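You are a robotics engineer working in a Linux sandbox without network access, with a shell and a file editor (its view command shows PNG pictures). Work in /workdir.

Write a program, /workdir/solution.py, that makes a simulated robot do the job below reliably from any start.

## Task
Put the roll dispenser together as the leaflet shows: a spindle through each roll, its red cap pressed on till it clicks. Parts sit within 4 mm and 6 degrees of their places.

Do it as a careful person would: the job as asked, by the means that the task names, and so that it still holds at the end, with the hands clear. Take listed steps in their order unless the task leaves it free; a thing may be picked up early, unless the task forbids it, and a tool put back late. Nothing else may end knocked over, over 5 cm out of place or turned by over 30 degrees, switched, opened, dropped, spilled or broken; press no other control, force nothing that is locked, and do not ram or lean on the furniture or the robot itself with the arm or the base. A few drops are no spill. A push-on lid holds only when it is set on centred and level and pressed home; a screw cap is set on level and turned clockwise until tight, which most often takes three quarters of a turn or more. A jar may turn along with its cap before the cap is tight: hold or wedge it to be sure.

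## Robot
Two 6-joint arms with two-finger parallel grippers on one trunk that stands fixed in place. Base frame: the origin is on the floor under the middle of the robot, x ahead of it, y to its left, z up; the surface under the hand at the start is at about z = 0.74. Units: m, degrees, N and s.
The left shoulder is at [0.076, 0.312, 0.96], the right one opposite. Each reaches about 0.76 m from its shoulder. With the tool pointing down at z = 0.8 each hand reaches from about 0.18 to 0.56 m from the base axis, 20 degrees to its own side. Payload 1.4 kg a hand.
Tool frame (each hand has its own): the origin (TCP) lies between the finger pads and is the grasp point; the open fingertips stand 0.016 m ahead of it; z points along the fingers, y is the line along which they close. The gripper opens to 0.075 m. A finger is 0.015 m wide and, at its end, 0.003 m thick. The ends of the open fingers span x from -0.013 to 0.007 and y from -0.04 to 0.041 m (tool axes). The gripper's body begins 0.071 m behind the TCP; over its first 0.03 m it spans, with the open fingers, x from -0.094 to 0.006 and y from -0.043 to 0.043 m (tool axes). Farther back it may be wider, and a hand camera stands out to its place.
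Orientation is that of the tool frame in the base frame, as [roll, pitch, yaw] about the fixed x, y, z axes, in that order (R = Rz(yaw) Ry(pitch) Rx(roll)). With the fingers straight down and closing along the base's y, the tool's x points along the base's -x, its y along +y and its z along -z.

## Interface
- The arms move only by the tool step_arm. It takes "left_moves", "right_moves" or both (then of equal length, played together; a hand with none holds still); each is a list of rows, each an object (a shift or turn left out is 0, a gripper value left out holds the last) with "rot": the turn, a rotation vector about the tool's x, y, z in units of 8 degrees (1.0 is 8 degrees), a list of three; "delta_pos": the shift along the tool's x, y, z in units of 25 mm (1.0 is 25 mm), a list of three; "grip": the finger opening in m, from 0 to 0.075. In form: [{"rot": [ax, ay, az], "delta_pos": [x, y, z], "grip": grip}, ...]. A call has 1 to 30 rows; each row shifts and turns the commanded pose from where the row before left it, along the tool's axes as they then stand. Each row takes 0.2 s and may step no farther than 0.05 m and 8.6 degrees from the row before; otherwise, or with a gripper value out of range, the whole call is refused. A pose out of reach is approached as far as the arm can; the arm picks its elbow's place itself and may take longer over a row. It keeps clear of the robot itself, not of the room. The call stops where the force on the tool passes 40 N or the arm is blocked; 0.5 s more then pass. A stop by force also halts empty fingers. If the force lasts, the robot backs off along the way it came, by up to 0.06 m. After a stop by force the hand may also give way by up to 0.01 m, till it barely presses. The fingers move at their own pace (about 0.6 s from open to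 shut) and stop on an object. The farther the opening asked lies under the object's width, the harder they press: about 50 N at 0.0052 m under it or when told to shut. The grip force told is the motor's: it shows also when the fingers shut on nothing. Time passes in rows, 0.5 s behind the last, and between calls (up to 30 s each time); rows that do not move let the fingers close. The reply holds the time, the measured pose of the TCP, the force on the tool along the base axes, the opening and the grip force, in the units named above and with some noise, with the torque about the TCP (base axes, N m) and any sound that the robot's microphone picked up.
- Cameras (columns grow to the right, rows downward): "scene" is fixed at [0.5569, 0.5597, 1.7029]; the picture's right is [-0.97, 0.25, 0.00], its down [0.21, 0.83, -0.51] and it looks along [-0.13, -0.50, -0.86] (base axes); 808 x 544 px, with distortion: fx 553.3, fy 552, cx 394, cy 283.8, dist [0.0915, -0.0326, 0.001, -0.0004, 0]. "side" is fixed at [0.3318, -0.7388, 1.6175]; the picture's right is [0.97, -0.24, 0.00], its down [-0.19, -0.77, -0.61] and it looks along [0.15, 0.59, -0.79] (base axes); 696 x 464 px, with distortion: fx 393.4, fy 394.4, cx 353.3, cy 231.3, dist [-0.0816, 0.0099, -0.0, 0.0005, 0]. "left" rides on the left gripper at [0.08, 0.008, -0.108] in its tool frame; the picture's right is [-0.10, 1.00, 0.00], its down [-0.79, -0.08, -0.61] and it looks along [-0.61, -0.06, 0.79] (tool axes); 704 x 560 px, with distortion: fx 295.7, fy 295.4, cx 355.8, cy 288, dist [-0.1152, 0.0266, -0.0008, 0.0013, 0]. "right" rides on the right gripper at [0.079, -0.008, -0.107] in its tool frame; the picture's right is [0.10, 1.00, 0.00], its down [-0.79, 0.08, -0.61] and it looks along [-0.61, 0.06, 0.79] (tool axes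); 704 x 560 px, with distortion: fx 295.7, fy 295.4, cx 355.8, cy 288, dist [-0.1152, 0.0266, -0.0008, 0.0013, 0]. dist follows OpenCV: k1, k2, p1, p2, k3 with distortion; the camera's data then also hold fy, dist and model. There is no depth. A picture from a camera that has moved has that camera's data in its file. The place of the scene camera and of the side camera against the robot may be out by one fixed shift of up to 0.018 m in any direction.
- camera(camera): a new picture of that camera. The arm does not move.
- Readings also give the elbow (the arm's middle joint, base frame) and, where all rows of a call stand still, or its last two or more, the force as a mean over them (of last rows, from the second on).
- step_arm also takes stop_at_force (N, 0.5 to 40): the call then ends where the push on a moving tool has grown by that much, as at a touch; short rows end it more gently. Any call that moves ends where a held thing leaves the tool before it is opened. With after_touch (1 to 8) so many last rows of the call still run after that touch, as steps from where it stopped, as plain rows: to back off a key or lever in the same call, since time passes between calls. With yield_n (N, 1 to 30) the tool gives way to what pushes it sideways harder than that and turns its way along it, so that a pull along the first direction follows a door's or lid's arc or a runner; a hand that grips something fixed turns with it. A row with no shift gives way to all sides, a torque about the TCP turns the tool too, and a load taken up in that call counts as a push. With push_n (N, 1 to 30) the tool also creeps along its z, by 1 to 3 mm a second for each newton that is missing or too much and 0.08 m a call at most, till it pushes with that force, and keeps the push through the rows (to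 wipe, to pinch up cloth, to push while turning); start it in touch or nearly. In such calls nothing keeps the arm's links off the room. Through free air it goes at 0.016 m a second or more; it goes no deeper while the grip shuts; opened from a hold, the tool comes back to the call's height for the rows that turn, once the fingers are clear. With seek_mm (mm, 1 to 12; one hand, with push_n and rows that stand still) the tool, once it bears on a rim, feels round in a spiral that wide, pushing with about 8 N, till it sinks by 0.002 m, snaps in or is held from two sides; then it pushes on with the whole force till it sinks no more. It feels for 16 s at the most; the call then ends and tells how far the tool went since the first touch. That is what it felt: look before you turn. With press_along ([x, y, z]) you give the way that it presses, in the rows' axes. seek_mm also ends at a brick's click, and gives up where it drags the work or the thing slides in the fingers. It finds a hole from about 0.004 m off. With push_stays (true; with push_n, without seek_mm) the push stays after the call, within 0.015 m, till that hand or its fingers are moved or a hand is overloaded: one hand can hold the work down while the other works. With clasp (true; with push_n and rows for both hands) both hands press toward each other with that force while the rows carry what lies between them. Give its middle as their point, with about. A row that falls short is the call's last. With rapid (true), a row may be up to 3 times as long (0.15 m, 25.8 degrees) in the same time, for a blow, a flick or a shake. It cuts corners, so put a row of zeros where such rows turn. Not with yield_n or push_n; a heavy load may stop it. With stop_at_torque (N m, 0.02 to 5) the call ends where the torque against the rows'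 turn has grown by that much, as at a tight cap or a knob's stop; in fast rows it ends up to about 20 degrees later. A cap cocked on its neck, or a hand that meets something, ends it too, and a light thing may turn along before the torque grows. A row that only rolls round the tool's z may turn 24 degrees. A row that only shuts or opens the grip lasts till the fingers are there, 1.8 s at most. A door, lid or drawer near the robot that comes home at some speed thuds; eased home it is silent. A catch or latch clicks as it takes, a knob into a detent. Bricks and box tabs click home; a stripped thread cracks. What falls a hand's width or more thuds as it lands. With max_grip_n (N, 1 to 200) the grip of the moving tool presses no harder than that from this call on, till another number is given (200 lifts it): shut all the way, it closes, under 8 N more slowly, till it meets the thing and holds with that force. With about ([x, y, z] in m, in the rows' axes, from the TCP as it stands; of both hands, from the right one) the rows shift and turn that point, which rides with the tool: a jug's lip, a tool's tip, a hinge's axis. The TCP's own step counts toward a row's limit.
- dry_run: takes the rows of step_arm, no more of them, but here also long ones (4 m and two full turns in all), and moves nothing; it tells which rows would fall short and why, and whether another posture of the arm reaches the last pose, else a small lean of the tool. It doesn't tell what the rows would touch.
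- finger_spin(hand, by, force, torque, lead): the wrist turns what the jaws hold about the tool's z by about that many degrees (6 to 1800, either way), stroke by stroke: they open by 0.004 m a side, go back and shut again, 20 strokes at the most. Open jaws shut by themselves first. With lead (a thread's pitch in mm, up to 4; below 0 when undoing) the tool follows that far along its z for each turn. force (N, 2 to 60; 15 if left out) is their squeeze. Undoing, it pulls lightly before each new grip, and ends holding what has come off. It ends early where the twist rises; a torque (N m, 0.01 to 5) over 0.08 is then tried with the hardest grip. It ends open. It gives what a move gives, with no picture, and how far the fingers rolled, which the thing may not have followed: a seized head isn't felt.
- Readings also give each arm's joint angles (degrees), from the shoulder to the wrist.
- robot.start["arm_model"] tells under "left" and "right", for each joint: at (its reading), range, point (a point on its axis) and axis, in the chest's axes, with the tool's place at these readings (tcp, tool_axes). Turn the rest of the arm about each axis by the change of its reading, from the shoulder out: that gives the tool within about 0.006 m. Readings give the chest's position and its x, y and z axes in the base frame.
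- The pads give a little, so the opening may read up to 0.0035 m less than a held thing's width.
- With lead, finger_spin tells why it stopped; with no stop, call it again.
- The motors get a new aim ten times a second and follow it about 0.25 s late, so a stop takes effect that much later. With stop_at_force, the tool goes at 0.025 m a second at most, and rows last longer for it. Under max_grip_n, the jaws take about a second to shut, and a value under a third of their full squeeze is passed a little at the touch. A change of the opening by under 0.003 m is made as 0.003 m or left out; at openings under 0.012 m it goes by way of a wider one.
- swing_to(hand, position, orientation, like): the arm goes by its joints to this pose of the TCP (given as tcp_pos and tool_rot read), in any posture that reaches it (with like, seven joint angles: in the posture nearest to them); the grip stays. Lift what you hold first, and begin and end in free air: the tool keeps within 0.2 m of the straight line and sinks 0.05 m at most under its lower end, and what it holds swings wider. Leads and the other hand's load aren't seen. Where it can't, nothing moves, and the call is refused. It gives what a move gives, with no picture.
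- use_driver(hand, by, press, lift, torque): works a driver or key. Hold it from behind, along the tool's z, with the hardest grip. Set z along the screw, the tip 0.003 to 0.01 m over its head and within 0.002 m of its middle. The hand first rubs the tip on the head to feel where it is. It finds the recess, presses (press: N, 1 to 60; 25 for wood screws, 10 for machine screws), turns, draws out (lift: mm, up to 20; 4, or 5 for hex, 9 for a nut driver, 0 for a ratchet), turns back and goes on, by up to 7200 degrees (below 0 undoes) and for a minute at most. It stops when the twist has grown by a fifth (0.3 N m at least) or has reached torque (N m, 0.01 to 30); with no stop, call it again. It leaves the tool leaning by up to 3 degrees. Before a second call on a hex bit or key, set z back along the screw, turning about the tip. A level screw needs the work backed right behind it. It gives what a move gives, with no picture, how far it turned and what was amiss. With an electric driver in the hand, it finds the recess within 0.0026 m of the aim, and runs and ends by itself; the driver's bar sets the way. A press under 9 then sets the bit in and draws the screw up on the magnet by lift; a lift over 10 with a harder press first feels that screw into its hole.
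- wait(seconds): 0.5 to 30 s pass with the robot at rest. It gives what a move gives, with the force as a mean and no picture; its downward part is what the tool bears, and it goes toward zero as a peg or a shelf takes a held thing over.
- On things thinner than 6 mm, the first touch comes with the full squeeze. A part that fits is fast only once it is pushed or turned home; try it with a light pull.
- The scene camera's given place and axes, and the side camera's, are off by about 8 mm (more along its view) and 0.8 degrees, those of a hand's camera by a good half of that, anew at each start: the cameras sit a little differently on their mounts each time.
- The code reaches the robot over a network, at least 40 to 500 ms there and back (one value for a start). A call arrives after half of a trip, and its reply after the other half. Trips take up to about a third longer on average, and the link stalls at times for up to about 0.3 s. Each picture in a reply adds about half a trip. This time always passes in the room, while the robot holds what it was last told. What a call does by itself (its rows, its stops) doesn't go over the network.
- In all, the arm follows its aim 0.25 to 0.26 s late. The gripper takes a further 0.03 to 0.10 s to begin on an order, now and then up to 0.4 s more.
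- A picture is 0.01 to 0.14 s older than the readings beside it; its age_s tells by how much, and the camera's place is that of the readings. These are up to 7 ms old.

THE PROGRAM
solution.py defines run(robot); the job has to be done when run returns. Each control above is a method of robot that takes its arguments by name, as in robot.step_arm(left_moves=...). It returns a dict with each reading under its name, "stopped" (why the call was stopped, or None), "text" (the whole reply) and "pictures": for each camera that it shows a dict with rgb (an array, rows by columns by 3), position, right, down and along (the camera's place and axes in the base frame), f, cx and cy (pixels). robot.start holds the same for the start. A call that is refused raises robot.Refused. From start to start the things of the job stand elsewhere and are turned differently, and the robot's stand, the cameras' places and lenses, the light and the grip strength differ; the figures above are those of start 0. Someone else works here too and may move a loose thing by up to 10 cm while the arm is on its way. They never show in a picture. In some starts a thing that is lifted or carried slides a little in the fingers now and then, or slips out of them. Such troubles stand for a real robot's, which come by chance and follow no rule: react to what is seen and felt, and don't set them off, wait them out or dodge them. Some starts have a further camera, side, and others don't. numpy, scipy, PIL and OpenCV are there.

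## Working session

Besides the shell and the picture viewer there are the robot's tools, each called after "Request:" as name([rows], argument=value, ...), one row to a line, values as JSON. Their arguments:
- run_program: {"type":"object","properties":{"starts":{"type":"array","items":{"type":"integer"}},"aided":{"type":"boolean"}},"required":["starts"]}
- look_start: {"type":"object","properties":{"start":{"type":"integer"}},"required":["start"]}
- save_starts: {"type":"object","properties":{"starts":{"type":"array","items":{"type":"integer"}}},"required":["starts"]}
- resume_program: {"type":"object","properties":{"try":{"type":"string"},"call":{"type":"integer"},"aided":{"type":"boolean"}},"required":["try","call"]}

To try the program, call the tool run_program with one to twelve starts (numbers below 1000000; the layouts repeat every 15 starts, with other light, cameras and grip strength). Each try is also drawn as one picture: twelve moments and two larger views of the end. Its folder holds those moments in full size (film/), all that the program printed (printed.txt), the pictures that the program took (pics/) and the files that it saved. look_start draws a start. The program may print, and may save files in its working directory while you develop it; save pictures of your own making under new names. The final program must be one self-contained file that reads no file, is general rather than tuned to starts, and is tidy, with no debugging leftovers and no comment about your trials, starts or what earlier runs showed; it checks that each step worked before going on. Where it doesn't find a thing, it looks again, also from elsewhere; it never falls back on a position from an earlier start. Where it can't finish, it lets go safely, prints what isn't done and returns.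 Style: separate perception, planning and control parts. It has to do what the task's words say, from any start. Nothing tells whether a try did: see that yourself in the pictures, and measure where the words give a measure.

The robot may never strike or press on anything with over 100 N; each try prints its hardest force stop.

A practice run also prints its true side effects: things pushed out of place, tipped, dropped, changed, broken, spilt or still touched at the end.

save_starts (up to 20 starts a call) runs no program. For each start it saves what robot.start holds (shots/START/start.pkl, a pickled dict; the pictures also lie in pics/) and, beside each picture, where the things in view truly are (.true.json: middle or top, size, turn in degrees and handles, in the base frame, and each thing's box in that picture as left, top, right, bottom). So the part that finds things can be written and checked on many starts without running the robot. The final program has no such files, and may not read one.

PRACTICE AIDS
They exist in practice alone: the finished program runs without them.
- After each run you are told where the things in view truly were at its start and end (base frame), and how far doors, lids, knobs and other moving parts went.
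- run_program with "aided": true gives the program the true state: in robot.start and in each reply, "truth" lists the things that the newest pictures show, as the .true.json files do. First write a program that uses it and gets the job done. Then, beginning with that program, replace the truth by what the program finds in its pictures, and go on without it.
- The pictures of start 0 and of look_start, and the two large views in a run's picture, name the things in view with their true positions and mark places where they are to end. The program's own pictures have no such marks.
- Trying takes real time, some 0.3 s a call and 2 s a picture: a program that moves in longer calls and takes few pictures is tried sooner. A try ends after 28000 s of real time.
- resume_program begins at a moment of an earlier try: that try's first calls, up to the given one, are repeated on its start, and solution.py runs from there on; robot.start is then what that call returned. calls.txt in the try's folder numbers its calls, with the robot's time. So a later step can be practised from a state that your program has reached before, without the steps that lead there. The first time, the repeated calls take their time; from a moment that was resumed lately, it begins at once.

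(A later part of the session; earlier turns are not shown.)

```bash
cd /workdir && cat src/j_hands.py
```

```text
# ======================================================================================
# Control: looking, taking and laying down
# ======================================================================================
PARKING = {hand: pose((0.27, 0.42 * SIDE[hand], 0.97), TOOL_DOWN) for hand in HANDS}
SURVEY = [(hand, pose((x, y * SIDE[hand], z), tool_turn(azimuth * SIDE[hand] * DEG, lean * DEG, spin * SIDE[hand] * DEG)))
          for hand in ('right', 'left')
          for x, y, z, azimuth, lean, spin in ((0.36, 0.36, 0.95, 0, 10, 0), (0.40, 0.12, 0.93, -25, 20, 50))]


class Handler:
    """The skills that all steps of the job share."""

    def __init__(self, robot):
        self.robot, self.belief = robot, Belief()
        self.eyes, self.arms = Eyes(self.belief), Arms(robot, self.belief)
        self.fixed_cameras = [name for name in FIXED_CAMERAS if name in robot.start['pictures']]

    # ---- moving ----
    def go(self, hand, tool, opening=None, beside_other=False):
        """Brings a hand to a pose; the other one makes way unless they are to work together."""
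        belief, arms, other = self.belief, self.arms, OTHER[hand]
        if arms.miss(hand, tool) < 0.015 and (opening is None or abs(opening - belief.opening[hand]) < 3 * MM):
            return arms.settle(hand, tool, points=TOOL_POINTS)
        if not beside_other and norm(belief.pose(other)[:2, 3] - tool[:2, 3]) < 0.33:
            self.park(other)
        way = arms.way_to(hand, tool, opening)
        if way is None and not beside_other:
            self.park(other)
            way = arms.way_to(hand, tool, opening)
        if way is None:
            raise Trouble(f'the {hand} hand has no clear way')
        return arms.travel(hand, way, opening)

    def park(self, hand):
        if self.arms.miss(hand, PARKING[hand]) > 0.03 and not self.belief.load(hand):
            way = self.arms.way_to(hand, PARKING[hand])
            self.arms.travel(hand, way or [self.arms.joints_for(hand, PARKING[hand])], speed=0.22 if way else 0.08)

    def back_off(self, hand, distance=HOVER):
        """Draws the fingers back as far as the joints allow, or else upward."""
        tool = self.belief.pose(hand)
        ways = [[backed(tool, along), shifted(backed(tool, along), EZ * up)]
                for along, up in ((distance, 0), (0.03, distance - 0.03), (0.0, distance), (0.03, 0))]
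        rooms = [min(self.belief.joints_for(hand, way)[1].min(), 0) for way in ways]
        self.arms.line(hand, *ways[np.argmax(rooms)], ease=True)

    # ---- looking ----
    def look(self, camera, wanted=()):
        picture = self.robot.camera(camera=camera)['pictures'][camera]
        return self.eyes.see(camera, picture, self.arms.reading(camera) if camera in HANDS else None, wanted)

    def look_from_afar(self):
        for hand in HANDS:
            self.park(hand)
        return set().union(*map(self.look, self.fixed_cameras))

    def free_hands(self):
        return [hand for hand in HANDS if not self.belief.load(hand)]

    def look_at(self, targets, rays, wanted=(), distances=(0.2, 0.26, 0.32)):
        """Looks at some points with a free hand's camera, along one of the rays."""
        view = plan_view(self.belief, self.free_hands(), np.array(targets), rays, distances)
        if view is None:
            return set()
        self.go(*view, OPEN)
        return self.look(view[0], wanted)

    def look_over(self, point, wanted=(), reach=0.1):
        """Looks down on the surroundings of a point."""
        targets = point + np.vstack([np.zeros(3), lattice((-reach, reach), (-reach, reach), [0])])
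        return self.look_at(targets, downward(np.arange(8) * np.pi / 4, (15, 35)), wanted, (0.26, 0.32))

    def survey(self, wanted=None):
        """Looks over the table with each free hand, which also shows how its joints' readings are off."""
        for hand, tool in SURVEY:
            if hand in self.free_hands() and not (wanted and self.belief.knows(wanted)):
                if self.belief.joints_for(hand, tool)[1] > 0 and Space(self.belief, hand, other_arm=False).hand_gaps(tool, OPEN) > 0.02:
                    self.go(hand, tool, OPEN)
                    self.look(hand)

    def find(self, name):
        """Looks for a thing that isn't where it was believed to be, from one place after another."""
        belief = self.belief
        for camera in self.fixed_cameras:
            if name in self.look(camera, [name]):
                return
        place = belief.pose(name)[:3, 3] if belief.knows(name) else belief.lost_at.get(name)
        if place is not None and name in self.look_over(np.r_[place[:2], TABLE], [name]):
            return
        belief.forget(name)
        self.look_from_afar()
        self.survey(name)
        if not belief.knows(name):
            raise Trouble(f'the {name} is nowhere to be seen')

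    def need(self, *names):
        for name in names:
            if not self.belief.knows(name):
                self.find(name)

    # ---- taking ----
    def approach(self, name, plan):
        """Hovers over a thing till the plan, given the last one, agrees with what the hand's camera shows."""
        belief, choice, looked, checked = self.belief, None, None, False
        for _ in range(6):
            self.need(name, 'frame')
            choice = plan(choice)
            if choice is None:
                return None
            tool = pick_station(belief, name).places[choice.picks[0], 0] @ choice.grasp
            if looked == choice.hand and self.arms.miss(choice.hand, backed(tool, HOVER)) < 0.012:
                return choice.hand, tool
            self.go(choice.hand, backed(tool, HOVER), pick_station(belief, name).opening)
            looked = choice.hand
            if name not in self.look(choice.hand, [name]) and not checked:
                self.find(name)
                checked = True
        raise Trouble(f'the {name} does not stay where it is seen')

    def take(self, name, hands, grasps, targets):
        """Grips a thing in a way that suits the stations that it goes to; returns the hand, or None if none does."""
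        belief, arms = self.belief, self.arms

        def plan(last):
            stations = [pick_station(belief, name), *targets()]
            return last and keep_grasp(belief, last.hand, last.grasp, stations) or choose_grasp(belief, hands, grasps, stations)
        ready = self.approach(name, plan)
        if ready is None:
            return None
        hand, tool = ready
        self.close_in(hand, tool, name)
        return hand

    def close_in(self, hand, tool, name):
        """Goes down onto a thing and shuts the fingers on it."""
        arms, hold, opening = self.arms, HOLDS[name], self.belief.opening[hand]
        arms.line(hand, backed(tool, 0.03), tool, speed=0.07)
        if arms.miss(hand, tool) < 7 * MM:
            arms.settle(hand, tool)
            if -4 * MM < arms.grip(hand, 0.0, hold.force) - hold.width < 3 * MM:
                return
        arms.grip(hand, opening)
        self.back_off(hand)
        raise Trouble(f'the {hand} hand did not get hold of the {name}')

    def lift(self, hand, name, height=0.06):
        self.belief.grasped(name, hand)
        tool = self.belief.pose(hand)
        if self.belief.joints_for(hand, shifted(tool, EZ * height))[1] > 0:
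            self.arms.line(hand, shifted(tool, EZ * 0.02), shifted(tool, EZ * height), speed=0.07)
        else:
            self.arms.line(hand, shifted(backed(tool, 0.01), EZ * 0.01), backed(tool, height), speed=0.07)

    def fetch(self, name, targets):
        """Takes a thing up for fitting; one that lies awkwardly is first laid down elsewhere."""
        for _ in range(3):
            hand = self.take(name, *FITTING[name], targets)
            if hand:
                self.lift(hand, name)
                return hand
            self.shift(name, [self.belief.pose('frame')])
        raise Trouble(f'no grasp fits the {name}')

    def shift(self, name, sites):
        """Moves a thing to a free spot that is clear of the frame's work at the sites."""
        spots = spot_station(self.belief, name, sites)
        hand = self.take(name, HANDS, SHIFTING[name], lambda: [spots])
        if hand:
            self.lift(hand, name)
            self.lay_down(hand, sites)
        else:
            self.hook(name)

    def hook(self, name):
        """Draws a thing that no grasp reaches nearer with the shut fingers."""
        for step in range(3):
            plan = plan_hook(self.belief, name)
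            if plan is None:
                raise Trouble(f'the {name} is out of reach')
            hand, first, last = plan
            if step and self.arms.miss(hand, backed(first, HOVER)) < 0.012:
                break
            self.go(hand, backed(first, HOVER), OPEN)
            self.look(hand, [name])
        self.go(hand, backed(first, HOVER), OPEN)
        self.arms.grip(hand, 0.0)
        self.arms.line(hand, backed(first, 0.03), first, speed=0.05)
        self.arms.settle(hand, first)
        self.arms.line(hand, last, speed=0.04)
        self.arms.line(hand, shifted(last, (first - last)[:3, 3] * 0.1))
        self.back_off(hand)
        self.belief.forget(name)
        self.find(name)

    # ---- laying down ----
    def route(self, hand, station):
        """The station's row of poses that suits the way in which the hand holds its load."""
        name = self.belief.load(hand)
        choice = keep_grasp(self.belief, hand, upright_grasp(self.belief.local[name]), [station])
        if choice is None:
            raise Trouble(f'the {name} cannot be brought there as it is held')
        return station.places[choice.picks[0]]

    def tool_for(self, hand, place):
        """The tool's pose that brings its load to a place."""
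        return place @ upright_grasp(self.belief.local[self.belief.load(hand)])

    def lay_down(self, hand, sites):
        belief, name = self.belief, self.belief.load(hand)
        spot, above = self.route(hand, spot_station(belief, name, sites))
        self.go(hand, self.tool_for(hand, above))
        self.look(hand)
        self.arms.line(hand, self.tool_for(hand, shifted(spot, EZ * 0.012)))
        self.arms.line(hand, self.tool_for(hand, shifted(spot, EZ * -0.002)), speed=0.04)
        belief.laid_down(name)
        self.let_go(hand, HOLDS[name].opening)
        self.look(hand, [name])

    def let_go(self, hand, opening):
        self.arms.grip(hand, opening)
        self.back_off(hand)
```

```bash
cd /workdir && cat src/k_job.py src/l_run.py
```

```text
# ======================================================================================
# The job
# ======================================================================================
FRAME_WEIGHT = 11.0
PRESSES = (4, 8, 12, 16, 21, 26, 31, 36)
SPINDLE_ENDS = ((-SPINDLE_HALF, 0, 0), (KNOB_FACE, 0, 0))
BAR_HOLES = ((-0.09, 0, 0), (0.09, 0, 0))
Step = namedtuple('Step', 'title work')


class Job(Handler):
    """Does the leaflet's steps in their order, always the first one that isn't done."""

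    def __init__(self, robot):
        super().__init__(robot)
        self.site, self.centred = None, dict.fromkeys(ROLLS, 0)

    def open_steps(self):
        belief, steps = self.belief, []
        if not self.frame_is_placed():
            steps.append(Step('setting up the frame', self.place_frame))
        for cradle, name in enumerate(ROLLS):
            if not belief.seated([name], cradle):
                steps.append(Step(f'laying in the {name}', functools.partial(self.seat_roll, cradle)))
            elif abs(belief.local[name][0, 3]) > 2.5 * MM and self.centred[name] < 3:
                steps.append(Step(f'centring the {name}', functools.partial(self.centre_roll, cradle)))
        for names, work in ((SPINDLES, self.fit_spindle), (CAPS, self.fit_cap)):
            steps += [Step(f'fitting {name}', work) for name in names[3 - len(self.open_cradles(names)):]]
        if belief.parent.get('bar') != 'frame':
            steps.append(Step('fitting the guide bar', self.fit_bar))
        return steps

    def open_cradles(self, names):
        return [cradle for cradle in range(3) if not self.belief.seated(names, cradle)]

    def unfitted(self, names):
        """Those of the things that aren't in the frame yet; it looks for one if it knows of none."""
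        names = [name for name in names if self.belief.parent.get(name) != 'frame']
        if not any(map(self.belief.knows, names)):
            self.find(names[0])
        return [name for name in names if self.belief.knows(name)]

    def run(self):
        tries, checked = {}, False
        try:
            self.begin()
        except Trouble as trouble:
            self.recover(trouble)
        while self.open_steps() or not checked:
            step = (self.open_steps() or [Step('the last look', self.inspect)])[0]
            tries[step.title] = tries.get(step.title, 0) + 1
            if tries[step.title] > 6:
                break
            try:
                self.need('frame')
                step.work()
                checked = step.work == self.inspect
            except Trouble as trouble:
                self.recover(trouble)
        self.clear_hands()
        left = [step.title for step in self.open_steps()]
        print('Not done: ' + ', '.join(left) if left else 'The dispenser is put together.')

    def begin(self):
        for camera in (*self.fixed_cameras, *HANDS):
            picture = self.robot.start['pictures'][camera]
            self.eyes.see(camera, picture, self.arms.reading(camera) if camera in HANDS else None)
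        self.look_from_afar()
        self.survey()
        self.look_from_afar()
        self.need('frame', 'rest', *ROLLS, 'bar', *CAPS)

    def inspect(self):
        self.look_over(self.belief.pose('frame')[:3, 3])
        self.look_from_afar()

    def recover(self, trouble):
        print(f'Trying again: {trouble}')
        self.clear_hands()
        self.look_from_afar()

    def clear_hands(self):
        """Lays down what the hands hold and takes them out of the way, as far as that works."""
        for action, hand in itertools.product((self.empty_hand, self.park), HANDS):
            try:
                action(hand)
            except Trouble as trouble:
                print(f'While clearing the hands: {trouble}')

    def empty_hand(self, hand):
        belief, name = self.belief, self.belief.load(hand)
        self.arms.exert({hand: NO_PUSH})
        if name and name != 'frame' and belief.knows('frame'):
            try:
                return self.lay_down(hand, [belief.pose('frame')])
            except Trouble:
                name = belief.load(hand)
        if name:
            self.set_down_here(hand, name)
        if belief.opening[hand] < 0.05 or belief.pose(hand)[2, 3] < TABLE + 0.07:
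            self.let_go(hand, float(np.clip(belief.opening[hand] + 0.012, 0.042, OPEN)))
        return None

    def set_down_here(self, hand, name):
        """Lowers the load till it touches what is under it."""
        belief, start = self.belief, self.belief.pose(hand)
        drop = belief.pose(name)[2, 3] - stance(name)[2, 3]
        belief.forget(name)
        for depth in np.arange(0.01, drop + 0.01, 0.01):
            self.arms.line(hand, shifted(start, EZ * -min(depth, drop)), speed=0.05)
            if self.arms.miss(hand, shifted(start, EZ * -min(depth, drop))) > 5 * MM:
                break

    def in_frame(self, name):
        return self.belief.relative(name, 'frame')[0]

    def fix_to_frame(self, name, place):
        self.belief.put(name, 'frame', place, spread((2.5, 1, 1), 0.6))

    def line_up(self, hand, place, camera, points=((0, 0, 0),), **options):
        """Brings the load to a place on the frame, till the camera shows it there."""
        belief, checked = self.belief, False
        for _ in range(4):
            self.go(hand, self.tool_at(hand, place), **options)
            if 'frame' not in self.look(camera, ['frame']) and not checked:
                self.find('frame')
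                checked = True
            self.need('frame')
            if self.load_miss(hand, place, points) < 0.008:
                return self.settle_load(hand, place, 1.5 * MM, points)
        raise Trouble(f'the {belief.load(hand)} does not line up with the frame')

    def tool_at(self, hand, place):
        return self.tool_for(hand, self.belief.pose('frame') @ place)

    def load_miss(self, hand, place, points=((0, 0, 0),)):
        """How far the worst of these points of the load is from where the place on the frame would have it."""
        return norm(apply(self.in_frame(self.belief.load(hand)), points) - apply(place, points), axis=1).max()

    def settle_load(self, hand, place, tolerance, points=((0, 0, 0),)):
        held = apply(self.belief.local[self.belief.load(hand)], points)
        self.arms.settle(hand, self.tool_at(hand, place), tolerance, held)

    def route_on_frame(self, hand, station):
        return inverse(self.belief.pose('frame')) @ self.route(hand, station)

    # ---- the frame ----
    def frame_is_placed(self):
        if self.site is None or not self.belief.knows('frame'):
            return False
        twist = twist_between(self.site, self.belief.pose('frame'))
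        return bool(self.belief.children('frame')) or norm(twist[:2]) < 0.03 and abs(twist[5]) < 8 * DEG

    def place_frame(self):
        """Moves the frame to where one hand can work at each of its ends."""
        belief, arms = self.belief, self.arms
        leg = None if belief.children('frame') else plan_frame_leg(belief)
        if leg is None:
            self.site = belief.pose('frame')
            return
        end, site = leg
        for name in loose_things(belief):
            if belief.knows(name) and under_frame(belief, end, name):
                self.shift(name, [end, site])
        hand = self.take('frame', *FITTING['frame'], lambda: [frame_station(belief, end)])
        if hand is None:
            raise Trouble('no grasp fits the frame')
        station = frame_station(belief, end)
        belief.grasped('frame', hand)
        grasp = inverse(belief.local['frame'])
        choice = keep_grasp(belief, hand, grasp, [station])
        if choice is None:
            raise Trouble('the frame cannot be carried as it is held')
        arms.exert({hand: Push(EZ * FRAME_WEIGHT, belief.local['frame'][:3, 3])})
        arms.line(hand, *station.places[choice.picks[0], :0:-1] @ grasp, shifted(end, EZ * 0.012) @ grasp)
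        arms.line(hand, shifted(end, EZ * -0.002) @ grasp, speed=0.03)
        arms.exert({hand: NO_PUSH})
        belief.laid_down('frame')
        self.let_go(hand, HOLDS['frame'].opening)
        if 'frame' not in self.look(hand, ['frame']):
            self.find('frame')
        self.site = site

    # ---- the rolls ----
    def seat_roll(self, cradle):
        belief, arms, name = self.belief, self.arms, ROLLS[cradle]

        def station():
            return seat_station(belief, name, on_axis(cradle, up=0.002))
        hand = self.fetch(name, lambda: [station()])
        seat, above = self.route_on_frame(hand, station())
        self.line_up(hand, above, hand, ((-0.1, 0, 0), (0.1, 0, 0)))
        for height, speed in ((0.022, 0.06), (0.008, 0.05), (-0.002, 0.04)):
            arms.line(hand, self.tool_at(hand, shifted(seat, EZ * height)), speed=speed)
            if self.load_miss(hand, shifted(seat, EZ * height), ((-0.1, 0, 0), (0.1, 0, 0))) > 9 * MM:
                arms.line(hand, self.tool_at(hand, above))
                raise Trouble(f'the {name} does not go down into its cradle')
        self.leave_roll(hand, cradle)

    def leave_roll(self, hand, cradle):
        name = ROLLS[cradle]
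        self.fix_to_frame(name, on_axis(cradle, self.in_frame(name)[0, 3]))
        self.let_go(hand, 0.053)
        self.confirm(hand, name)

    def confirm(self, hand, name):
        """Makes sure by a look that a part stayed where it was left."""
        if name not in self.look(hand, [name]):
            self.find(name)

    def centre_roll(self, cradle):
        belief, name = self.belief, ROLLS[cradle]
        self.centred[name] += 1
        hand = self.take(name, *FITTING[name], lambda: [])
        if hand:
            way = belief.pose('frame')[:3, 0] * -belief.local[name][0, 3]
            belief.grasped(name, hand)
            tool = shifted(belief.pose(hand), way + EZ * 0.5 * MM)
            self.arms.line(hand, tool, speed=0.02)
            self.arms.settle(hand, tool, 1 * MM)
            self.leave_roll(hand, cradle)

    # ---- the spindles ----
    def choose_part(self, names, station):
        """The part and the cradle that go together most easily; where none do, it makes room."""
        belief = self.belief
        for _ in range(4):
            parts = self.unfitted(names)
            pairs = list(itertools.product(parts, self.open_cradles(names)))
            choices = [choose_grasp(belief, *FITTING[name], [pick_station(belief, name), station(belief, name, cradle)])
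                       for name, cradle in pairs]
            if any(choices):
                return min(zip(choices, pairs), key=lambda entry: entry[0].cost if entry[0] else np.inf)[1]
            frame = belief.pose('frame')
            blocking = [name for name in loose_things(belief) + belief.children('rest') if in_lanes(belief, frame, name)]
            self.shift((blocking + parts)[0], [frame])
        raise Trouble(f'the {names[0].split()[0]}s cannot be brought to the frame')

    def fit_spindle(self):
        belief = self.belief
        name, cradle = self.choose_part(SPINDLES, lane_station)
        self.fetch(name, lambda: [lane_station(belief, name, cradle)])
        lane = self.route_on_frame('right', lane_station(belief, name, cradle))
        self.watch_lanes()
        self.line_up('right', shifted(lane[-1], EZ * 0.005), 'left', SPINDLE_ENDS, beside_other=True)
        try:
            self.push_in(lane)
        except Trouble:
            if belief.load('right'):
                self.draw_out(lane)
            raise
        self.fix_to_frame(name, on_axis(cradle, self.in_frame(name)[0, 3]))
        self.let_go('right', 0.042)
        self.confirm('right', name)

    def watch_lanes(self):
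        """The left hand's camera looks along the rolls from the caps' side."""
        frame = self.belief.pose('frame')
        targets = apply(frame, [(x, y, AXIS_HEIGHT) for x in (0.113, 0.36, 0.0) for y in (CRADLES[1], CRADLES[0], CRADLES[2])])
        rays = downward(heading(frame) + np.array([-25, -12, 0, 12, 25]) * DEG, (48, 55, 62))
        view = plan_view(self.belief, ['left'], targets, rays, (0.26, 0.3))
        if view is None:
            raise Trouble('the left hand finds no place to watch from')
        self.go(*view, OPEN, beside_other=True)

    def slide(self, *places, speed):
        """Moves the spindle along; returns whether it got to the last place."""
        self.arms.line('right', *(self.tool_at('right', place) for place in places), speed=speed)
        ends = apply(self.in_frame(self.belief.load('right')), SPINDLE_ENDS) - apply(places[-1], SPINDLE_ENDS)
        return ends[1, 0] < 4.5 * MM and norm(ends[0, 1:]) < 9 * MM

    def pass_wall(self, before, beyond):
        """Brings the tip through a wall's slot; where it bumps, it backs off, looks and aims a little aside."""
        for aside, up in ((0, 0), (0, 3), (3.5, 1.5), (-3.5, 1.5), (0, -3), (0, 6)):
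            self.look('left')
            start, end = (with_tip_moved(place, np.array([0, aside, up]) * MM) for place in (before, beyond))
            self.settle_load('right', start, 1.5 * MM, SPINDLE_ENDS)
            if self.slide(end, speed=0.025):
                return
            self.arms.line('right', self.tool_at('right', before), speed=0.04, ease=True)
        raise Trouble('the spindle does not go through the wall')

    def push_in(self, lane):
        home, far_slot, before_far_slot, *inside, near_slot, start, _ = lane
        self.slide(start, speed=0.05)
        self.pass_wall(start, near_slot)
        if not self.slide(*inside[::-1], before_far_slot, speed=0.07):
            raise Trouble('the spindle sticks in the roll')
        self.pass_wall(before_far_slot, far_slot)
        if not self.slide(shifted(home, EX * -0.001), speed=0.025):
            raise Trouble('the spindle does not go home')

    def draw_out(self, lane):
        x = self.in_frame(self.belief.load('right'))[0, 3]
        self.slide(*(place for place in lane[:-1] if place[0, 3] > x), lane[-1], speed=0.06)

    # ---- the caps ----
    def fit_cap(self):
        belief, arms = self.belief, self.arms
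        for name in self.unfitted(CAPS):
            self.tell_mouth(name)
        name, cradle = self.choose_part(CAPS, cap_station)
        spindle = belief.seated(SPINDLES, cradle)
        self.fetch(name, lambda: [cap_station(belief, name, cradle)])
        self.hold_knob(spindle)
        try:
            self.press_cap(name, cradle, spindle)
        finally:
            arms.exert(dict.fromkeys(HANDS, NO_PUSH))
            self.let_go('right', 0.042)
        self.confirm('left', name)

    def tell_mouth(self, name):
        """Looks at a cap's end till it is plain which end is open."""
        belief = self.belief
        for tilts in ((50, 60), (35, 45), (55, 65)):
            if belief.knows(name) and belief.mouth_votes[name] < 0.6:
                cap = belief.pose(name)
                azimuths = heading(cap) + np.array([-20, 0, 20, 160, 180, 200]) * DEG
                self.look_at([cap[:3, 3]], downward(azimuths, tilts), [name])

    def hold_knob(self, spindle):
        """The right hand holds the spindle against the push."""
        belief = self.belief

        def plan(last):
            stations = [pick_station(belief, spindle)]
            return choose_grasp(belief, ['right'], KNOB_GRASPS, stations) or choose_grasp(belief, ['right'], KNOB_GRASPS, stations, True)
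        ready = self.approach(spindle, plan)
        if ready is None:
            raise Trouble('the right hand cannot reach the knob')
        self.close_in(*ready, spindle)
        belief.loosen(spindle, spread((1, 0.7, 0.7), 0.3))

    def press_cap(self, name, cradle, spindle):
        belief, arms = self.belief, self.arms
        home, start, above = self.route_on_frame('left', cap_station(belief, name, cradle))
        self.go('left', self.tool_at('left', above), beside_other=True)
        for aside, up in ((0, 0), (0, 0), (0, 2.5), (0, -2.5), (2.5, 0), (-2.5, 0)):
            arms.line('left', self.tool_at('left', start), speed=0.05, ease=True)
            self.look('left')
            tip = apply(self.in_frame(spindle), SPINDLE_ENDS[0]) + np.array([0, aside, up]) * MM
            near, on = (pose(tip + EX * x, home[:3, :3]) for x in (-CAP_HALF - 0.006, -0.001))
            arms.line('left', self.tool_at('left', near), speed=0.03)
            self.settle_load('left', near, 0.8 * MM)
            if self.push_on(name, on):
                self.fix_to_frame(name, on_axis(cradle, self.in_frame(spindle)[0, 3] + CAP_HOME - SPINDLE_HOME))
                self.let_go('left', 0.042)
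                return
        arms.line('left', self.tool_at('left', start), self.tool_at('left', above), speed=0.05, ease=True)
        raise Trouble('the cap does not click on')

    def push_on(self, name, place):
        """Slides the cap onto the tip and presses ever harder; returns whether it clicked."""
        belief, arms = self.belief, self.arms
        clicks, knob, axis = arms.clicks, belief.pose('right')[:3, 3], belief.pose('frame')[:3, 0]
        arms.line('left', self.tool_at('left', place), speed=0.02)
        short = place[0, 3] - self.in_frame(name)[0, 3] + (belief.pose('right')[:3, 3] - knob) @ axis
        for force in PRESSES if short < 5 * MM else ():
            if arms.clicks > clicks:
                break
            if arms.exert({'left': Push(axis * force, belief.local[name][:3, 3]), 'right': Push(-axis * force, np.zeros(3))}):
                break
        arms.exert(dict.fromkeys(HANDS, NO_PUSH))
        return arms.clicks > clicks

    # ---- the guide bar ----
    def fit_bar(self):
        belief, arms = self.belief, self.arms
        hand = self.fetch('bar', lambda: [seat_station(belief, 'bar', BAR_SEAT)])
        seat, above = self.route_on_frame(hand, seat_station(belief, 'bar', BAR_SEAT))
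        self.line_up(hand, above, hand, BAR_HOLES)
        for x, y in ((0, 0), (0, 0), (2.5, 0), (-2.5, 0), (0, 2.5), (0, -2.5)):
            near, over, on = (shifted(seat, np.array([x, y, z]) * MM) for z in (26, 21, 7))
            arms.line(hand, self.tool_at(hand, near), speed=0.05, ease=True)
            self.look(hand)
            arms.line(hand, self.tool_at(hand, over), speed=0.03)
            self.settle_load(hand, over, 0.8 * MM, BAR_HOLES)
            arms.line(hand, self.tool_at(hand, on), speed=0.025)
            if (apply(self.in_frame('bar'), BAR_HOLES)[:, 2] < on[2, 3] + 5 * MM).all():
                arms.line(hand, self.tool_at(hand, shifted(on, EZ * -0.009)), speed=0.025)
                self.fix_to_frame('bar', BAR_SEAT)
                self.let_go(hand, 0.027)
                return self.confirm(hand, 'bar')
        arms.line(hand, self.tool_at(hand, above), ease=True)
        raise Trouble('the guide bar does not go onto its pegs')
def run(robot):
    Job(robot).run()
```

```bash
cd /workdir && cat src/x_dev.py dev.py top.py build.py; ls; ls runs 2>/dev/null | head
```

```text
import pickle, time, os
np.set_printoptions(precision=1, suppress=True, linewidth=200)
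TW = np.array([MM]*3+[DEG]*3)
KIND={'dispenser frame':['frame'],'spindle rest':['rest'],'food bag refill':['green roll'],'cling film refill':['white roll'],'baking paper refill':['brown roll'],'guide bar':['bar'],'spindle':list(SPINDLES),'end cap':list(CAPS)}
class Recorder:
    def __init__(self, robot):
        self.robot, self.start, self.Refused, self.calls = robot, robot.start, robot.Refused, 0
        self.file = open('log.pkl', 'wb'); pickle.dump(('start', {}, robot.start), self.file); self.truth = robot.start.get('truth')
    def __getattr__(self, name):
        def call(**kw):
            r = getattr(self.robot, name)(**kw); self.calls += 1
            pickle.dump((name, kw, r), self.file); self.file.flush()
            if name == 'camera': self.truth = r.get('truth')
            return r
        return call
def compare(B, TR, names=THINGS):
    out = []
    for n in names:
        if not B.knows(n): out.append(n+':-'); continue
        T = B.pose(n); c = [t for t in TR or [] if n in KIND.get(t['name'], [])]
        if not c: continue
        t = min(c, key=lambda t: norm(t['centre'][:2]-T[:2, 3])); yaw = t['yaw']-(90 if n in SPINDLES+CAPS else 0)
        d = (apply(T, (0, 0, .029 if n == 'frame' else .012 if n == 'rest' else 0))-t['centre'])/MM
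        out.append('%s:%d,%d,%d/%d' % (n.replace('spindle ', 's').replace(' roll', '').replace('ap ', ''), *d.round(), wrap(heading(T)/DEG-yaw, 180 if n in ROLLS+('bar', 'rest') else 360)))
    return ' '.join(out)
class Lab:
    def __init__(self, robot, saved=None):
        self.robot = Recorder(robot)
        self.B = Belief(); self.E = Eyes(self.B)
        if saved:
            b, e, *aim = pickle.load(open(saved, 'rb')); self.B.__dict__.update(b); self.E.__dict__.update(e)
        self.A = Arms(self.robot, self.B)
        if saved and aim: self.A.aim = aim[0]
    def state(self):
        return {k: v for k, v in self.B.__dict__.items() if k != 'shapes'}, {k: v for k, v in self.E.__dict__.items() if k != 'belief'}, self.A.aim
    def save(self, tag):
        pickle.dump(self.state(), open(tag+'.pkl', 'wb'))
        print('SAVED', tag, 'after call', self.robot.calls, 't', self.A.reply['time'])
    def begin(self):
        for c in ('scene', 'side', 'right', 'left'):
            self.E.see(c, self.robot.start['pictures'][c], self.A.reading(c) if c in HANDS else None)
        print('start', compare(self.B, self.robot.truth))
    def look(self, c, names=None):
        p = self.robot.camera(camera=c)['pictures'][c]
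        pickle.dump(self.state(), open('pre%d.pkl' % self.robot.calls, 'wb'))
        seen = self.E.see(c, p, self.A.reading(c) if c in HANDS else None)
        print('  look', c, self.robot.calls, compare(self.B, self.robot.truth, names or sorted(seen)), '' if names is None else [n for n in names if n not in seen] or '')
        return seen
    def true(self, *kinds):
        for t in self.robot.truth or []:
            if any(k in t['name'] for k in kinds): print('    true', t['name'], t['centre'], t['yaw'], t['tilt'], t['foot_top_z'])
    def say(self, tag, h, goal=None):
        r = self.A.reply
        print(tag, h, 't%.1f' % r['time'], 'F', r[h+'_wrist_force'], 'M', r[h+'_ft_torque'], 'w%.1f' % (r[h+'_width']/MM), r[h+'_finger_force'], '' if goal is None else twist_between(goal, self.B.pose(h))/TW, r['stopped'] or '', *[(k, r[k]) for k in r if not k.startswith(('left_', 'right_', 'chest')) and 'joints allow' not in k and k not in ('time', 'text', 'stopped', 'pictures', 'truth', 'arm_model')])
import pickle,json,glob,time,sys,os
for f in sorted(glob.glob('/workdir/src/[a-w]_*.py')): exec(compile(open(f).read(),f,'exec'))
from mont import mont
np.set_printoptions(precision=2,suppress=True,linewidth=190)
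def truth(start):
    T={}
    for f in glob.glob(f'/workdir/shots/{start}/pics/*.true.json'):
        for t in json.load(open(f))['things']:
            if 'centre' in t: T[(t['name'],tuple(t['centre']))]=t
    return [T[k] for k in sorted(T)]
def start_of(s): return pickle.load(open(f'/workdir/shots/{s}/start.pkl','rb'))
TW=np.array([MM]*3+[DEG]*3)
KIND={'dispenser frame':['frame'],'spindle rest':['rest'],'food bag refill':['green roll'],'cling film refill':['white roll'],'baking paper refill':['brown roll'],'guide bar':['bar'],'spindle':list(SPINDLES),'end cap':list(CAPS)}
def read_pose(r,h): return pose(r[h+'_tcp_pos'],Rotation.from_euler('xyz',r[h+'_tool_rot'],degrees=True).as_matrix())
def compare(B,TR):
    out=[]
    for n in THINGS:
        if not B.knows(n): out.append(n+':-'); continue
        T=B.pose(n); c=[t for t in TR if n in KIND.get(t['name'],[])]
        if not c: out.append('%s:(%.3f %.3f %.0f)'%(n,T[0,3],T[1,3],heading(T)/DEG)); continue
        t=min(c,key=lambda t:norm(t['centre'][:2]-T[:2,3])); yaw=t['yaw']-(90 if n in SPINDLES+CAPS else 0)
        out.append('%s:%d/%d'%(n.replace('spindle ','s').replace(' roll','').replace('ap ',''),norm(t['centre'][:2]-T[:2,3])/MM,wrap(heading(T)/DEG-yaw,180 if n in ROLLS+('bar','rest') else 360)))
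    return ' '.join(out)
def drawn(B,E,name,p,z=1,things=None,gain=1):
    v=View(p,E.table_tone.get(name)); cam='camera '+name; E.cover_robot(v,cam); im=np.clip(p['rgb'][:,:,::-1]*float(gain),0,255).astype(np.uint8); e=cv2.morphologyEx(v.open,cv2.MORPH_GRADIENT,np.ones((2,2),np.uint8))>0; im[e]=(0,200,200)
    im=cv2.resize(im,None,fx=z,fy=z,interpolation=cv2.INTER_CUBIC)
    for n in things or B.known():
        F=E.fitter(n,v,cam); T=B.relative(n,cam)[0]; ed=F.visible(T); u=v.project(apply(T,ed.point))
        for a,b in zip(u[v.shows(u)],ed.outward.any(1)[v.shows(u)]): cv2.circle(im,tuple(((a+.5)*z*16-8).astype(int).tolist()),10,(255,0,255) if b else (0,0,255),-1,shift=4)
    return im
def fresh(st,verbose=False):
    B=Belief(); E=Eyes(B)
    if verbose: chatty(E,verbose)
    for h in HANDS: B.set_reading(h,read_pose(st,h)); B.opening[h]=st[h+'_width']
    return B,E
def load_log(path):
    f=open(path if path.endswith('.pkl') else glob.glob(f'/workdir/runs/{path}*')[0]+'/log.pkl','rb'); L=[]
    while 1:
        try: L.append(pickle.load(f))
        except EOFError: return L
def load_state(path):
    B=Belief(); E=Eyes(B); b,e=pickle.load(open(path,'rb'))[:2]; B.__dict__.update(b); E.__dict__.update(e); return B,E

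def chatty(E,who=True):
    fitter=E.fitter
    def wrapped(t,view,cam):
        F=fitter(t,view,cam); fit=F.fit
        def f(*a):
            s=fit(*a)
            if who is True or t in who: print('   ',t,cam[7:],'sd%.1f'%(np.sqrt(np.trace(a[1][:3,:3]))/MM),None if s is None else '%d m%.2f c%.2f e%.0f sh%.2f'%s[3:8], '' if s is None else 'surp %.1f'%E.belief.surprise(t,cam,s), '' if s is None else (E.belief.pose(cam)@s.pose)[:3,3]/MM)
            return s
        F.fit=f; return F
    E.fitter=wrapped
exec(open('dev.py').read())
LEAF={}
def true_poses(TR):
    P={}; used={}
    for t in TR:
        names=KIND.get(t['name'])
        if not names: continue
        n=names[used.get(t['name'],0)]; used[t['name']]=used.get(t['name'],0)+1
        c=np.array(t['centre']); yaw=t['yaw']-(90 if n in SPINDLES+CAPS else 0)
        if n in('frame','rest'): c[2]=t['foot_top_z'][0]
        P[n]=flat_pose(*c,yaw*DEG)
    return P
SH=make_shapes()
COL={'frame':(230,230,230),'rest':(60,120,170),'green roll':(0,170,0),'white roll':(255,255,255),'brown roll':(40,90,160),'bar':(130,130,130),'leaflet':(200,220,220)}
def topview(P,title='',S=420,extra=()):
    im=np.full((int(.85*S),int(1.5*S),3),(120,90,60),np.uint8)
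    px=lambda p:np.c_[(0.75-p[:,1])*S,(0.88-p[:,0])*S].astype(np.int32)
    for h in HANDS:
        c=px(shoulder(h)[None])[0].tolist()
        for r in (.48,.6): cv2.circle(im,c,int(r*S),(160,130,100),1)
    items=[(n,SH[n],T) for n,T in sorted(P.items(),key=lambda kv:(kv[0] not in('frame','rest'),kv[0] not in SPINDLES))]+list(extra)
    for n,sh,T in items:
        for k,c in enumerate(sh.corners):
            col=COL.get(n,(0,0,220) if n in CAPS else (170,170,170) if k==0 else (20,20,20))
            h=cv2.convexHull(px(apply(T,c))); cv2.fillConvexPoly(im,h,col); cv2.polylines(im,[h],True,(60,60,60),1)
        if n=='frame': cv2.arrowedLine(im,*px(apply(T,[(0,-.09,0),(.1,-.09,0)])).tolist(),(0,0,255),2)
        if n in CAPS: cv2.line(im,*px(apply(T,[(0,0,0),(.03,0,0)])).tolist(),(0,255,255),1)
    cv2.putText(im,title,(5,20),0,.7,(0,255,255),2)
    return im
if __name__=='__main__':
    mont([topview(true_poses(truth(s)),str(s)) for s in range(15)],'v/a.png',3,1.0)
import sys,glob
files=sorted(glob.glob('/workdir/src/[a-w]_*.py'))+['/workdir/src/'+a for a in sys.argv[1:]]
open('/workdir/solution.py','w').write('\n\n'.join(open(f).read().strip('\n')+'\n' for f in files))
compile(open('/workdir/solution.py').read(),'solution.py','exec')
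build.py
crop.py
dev.py
ed.py
finger.pkl
fit4b.pkl
mont.py
mount2.pkl
old
pics
runs
shots
solution.py
src
start0
t1.py
t2.py
t3.py
t4.py
t5.py
t6.py
t7.py
t8.py
top.py
v
002_start4
003_start4
004_start2
005_start7
006_start7
007_start7
```

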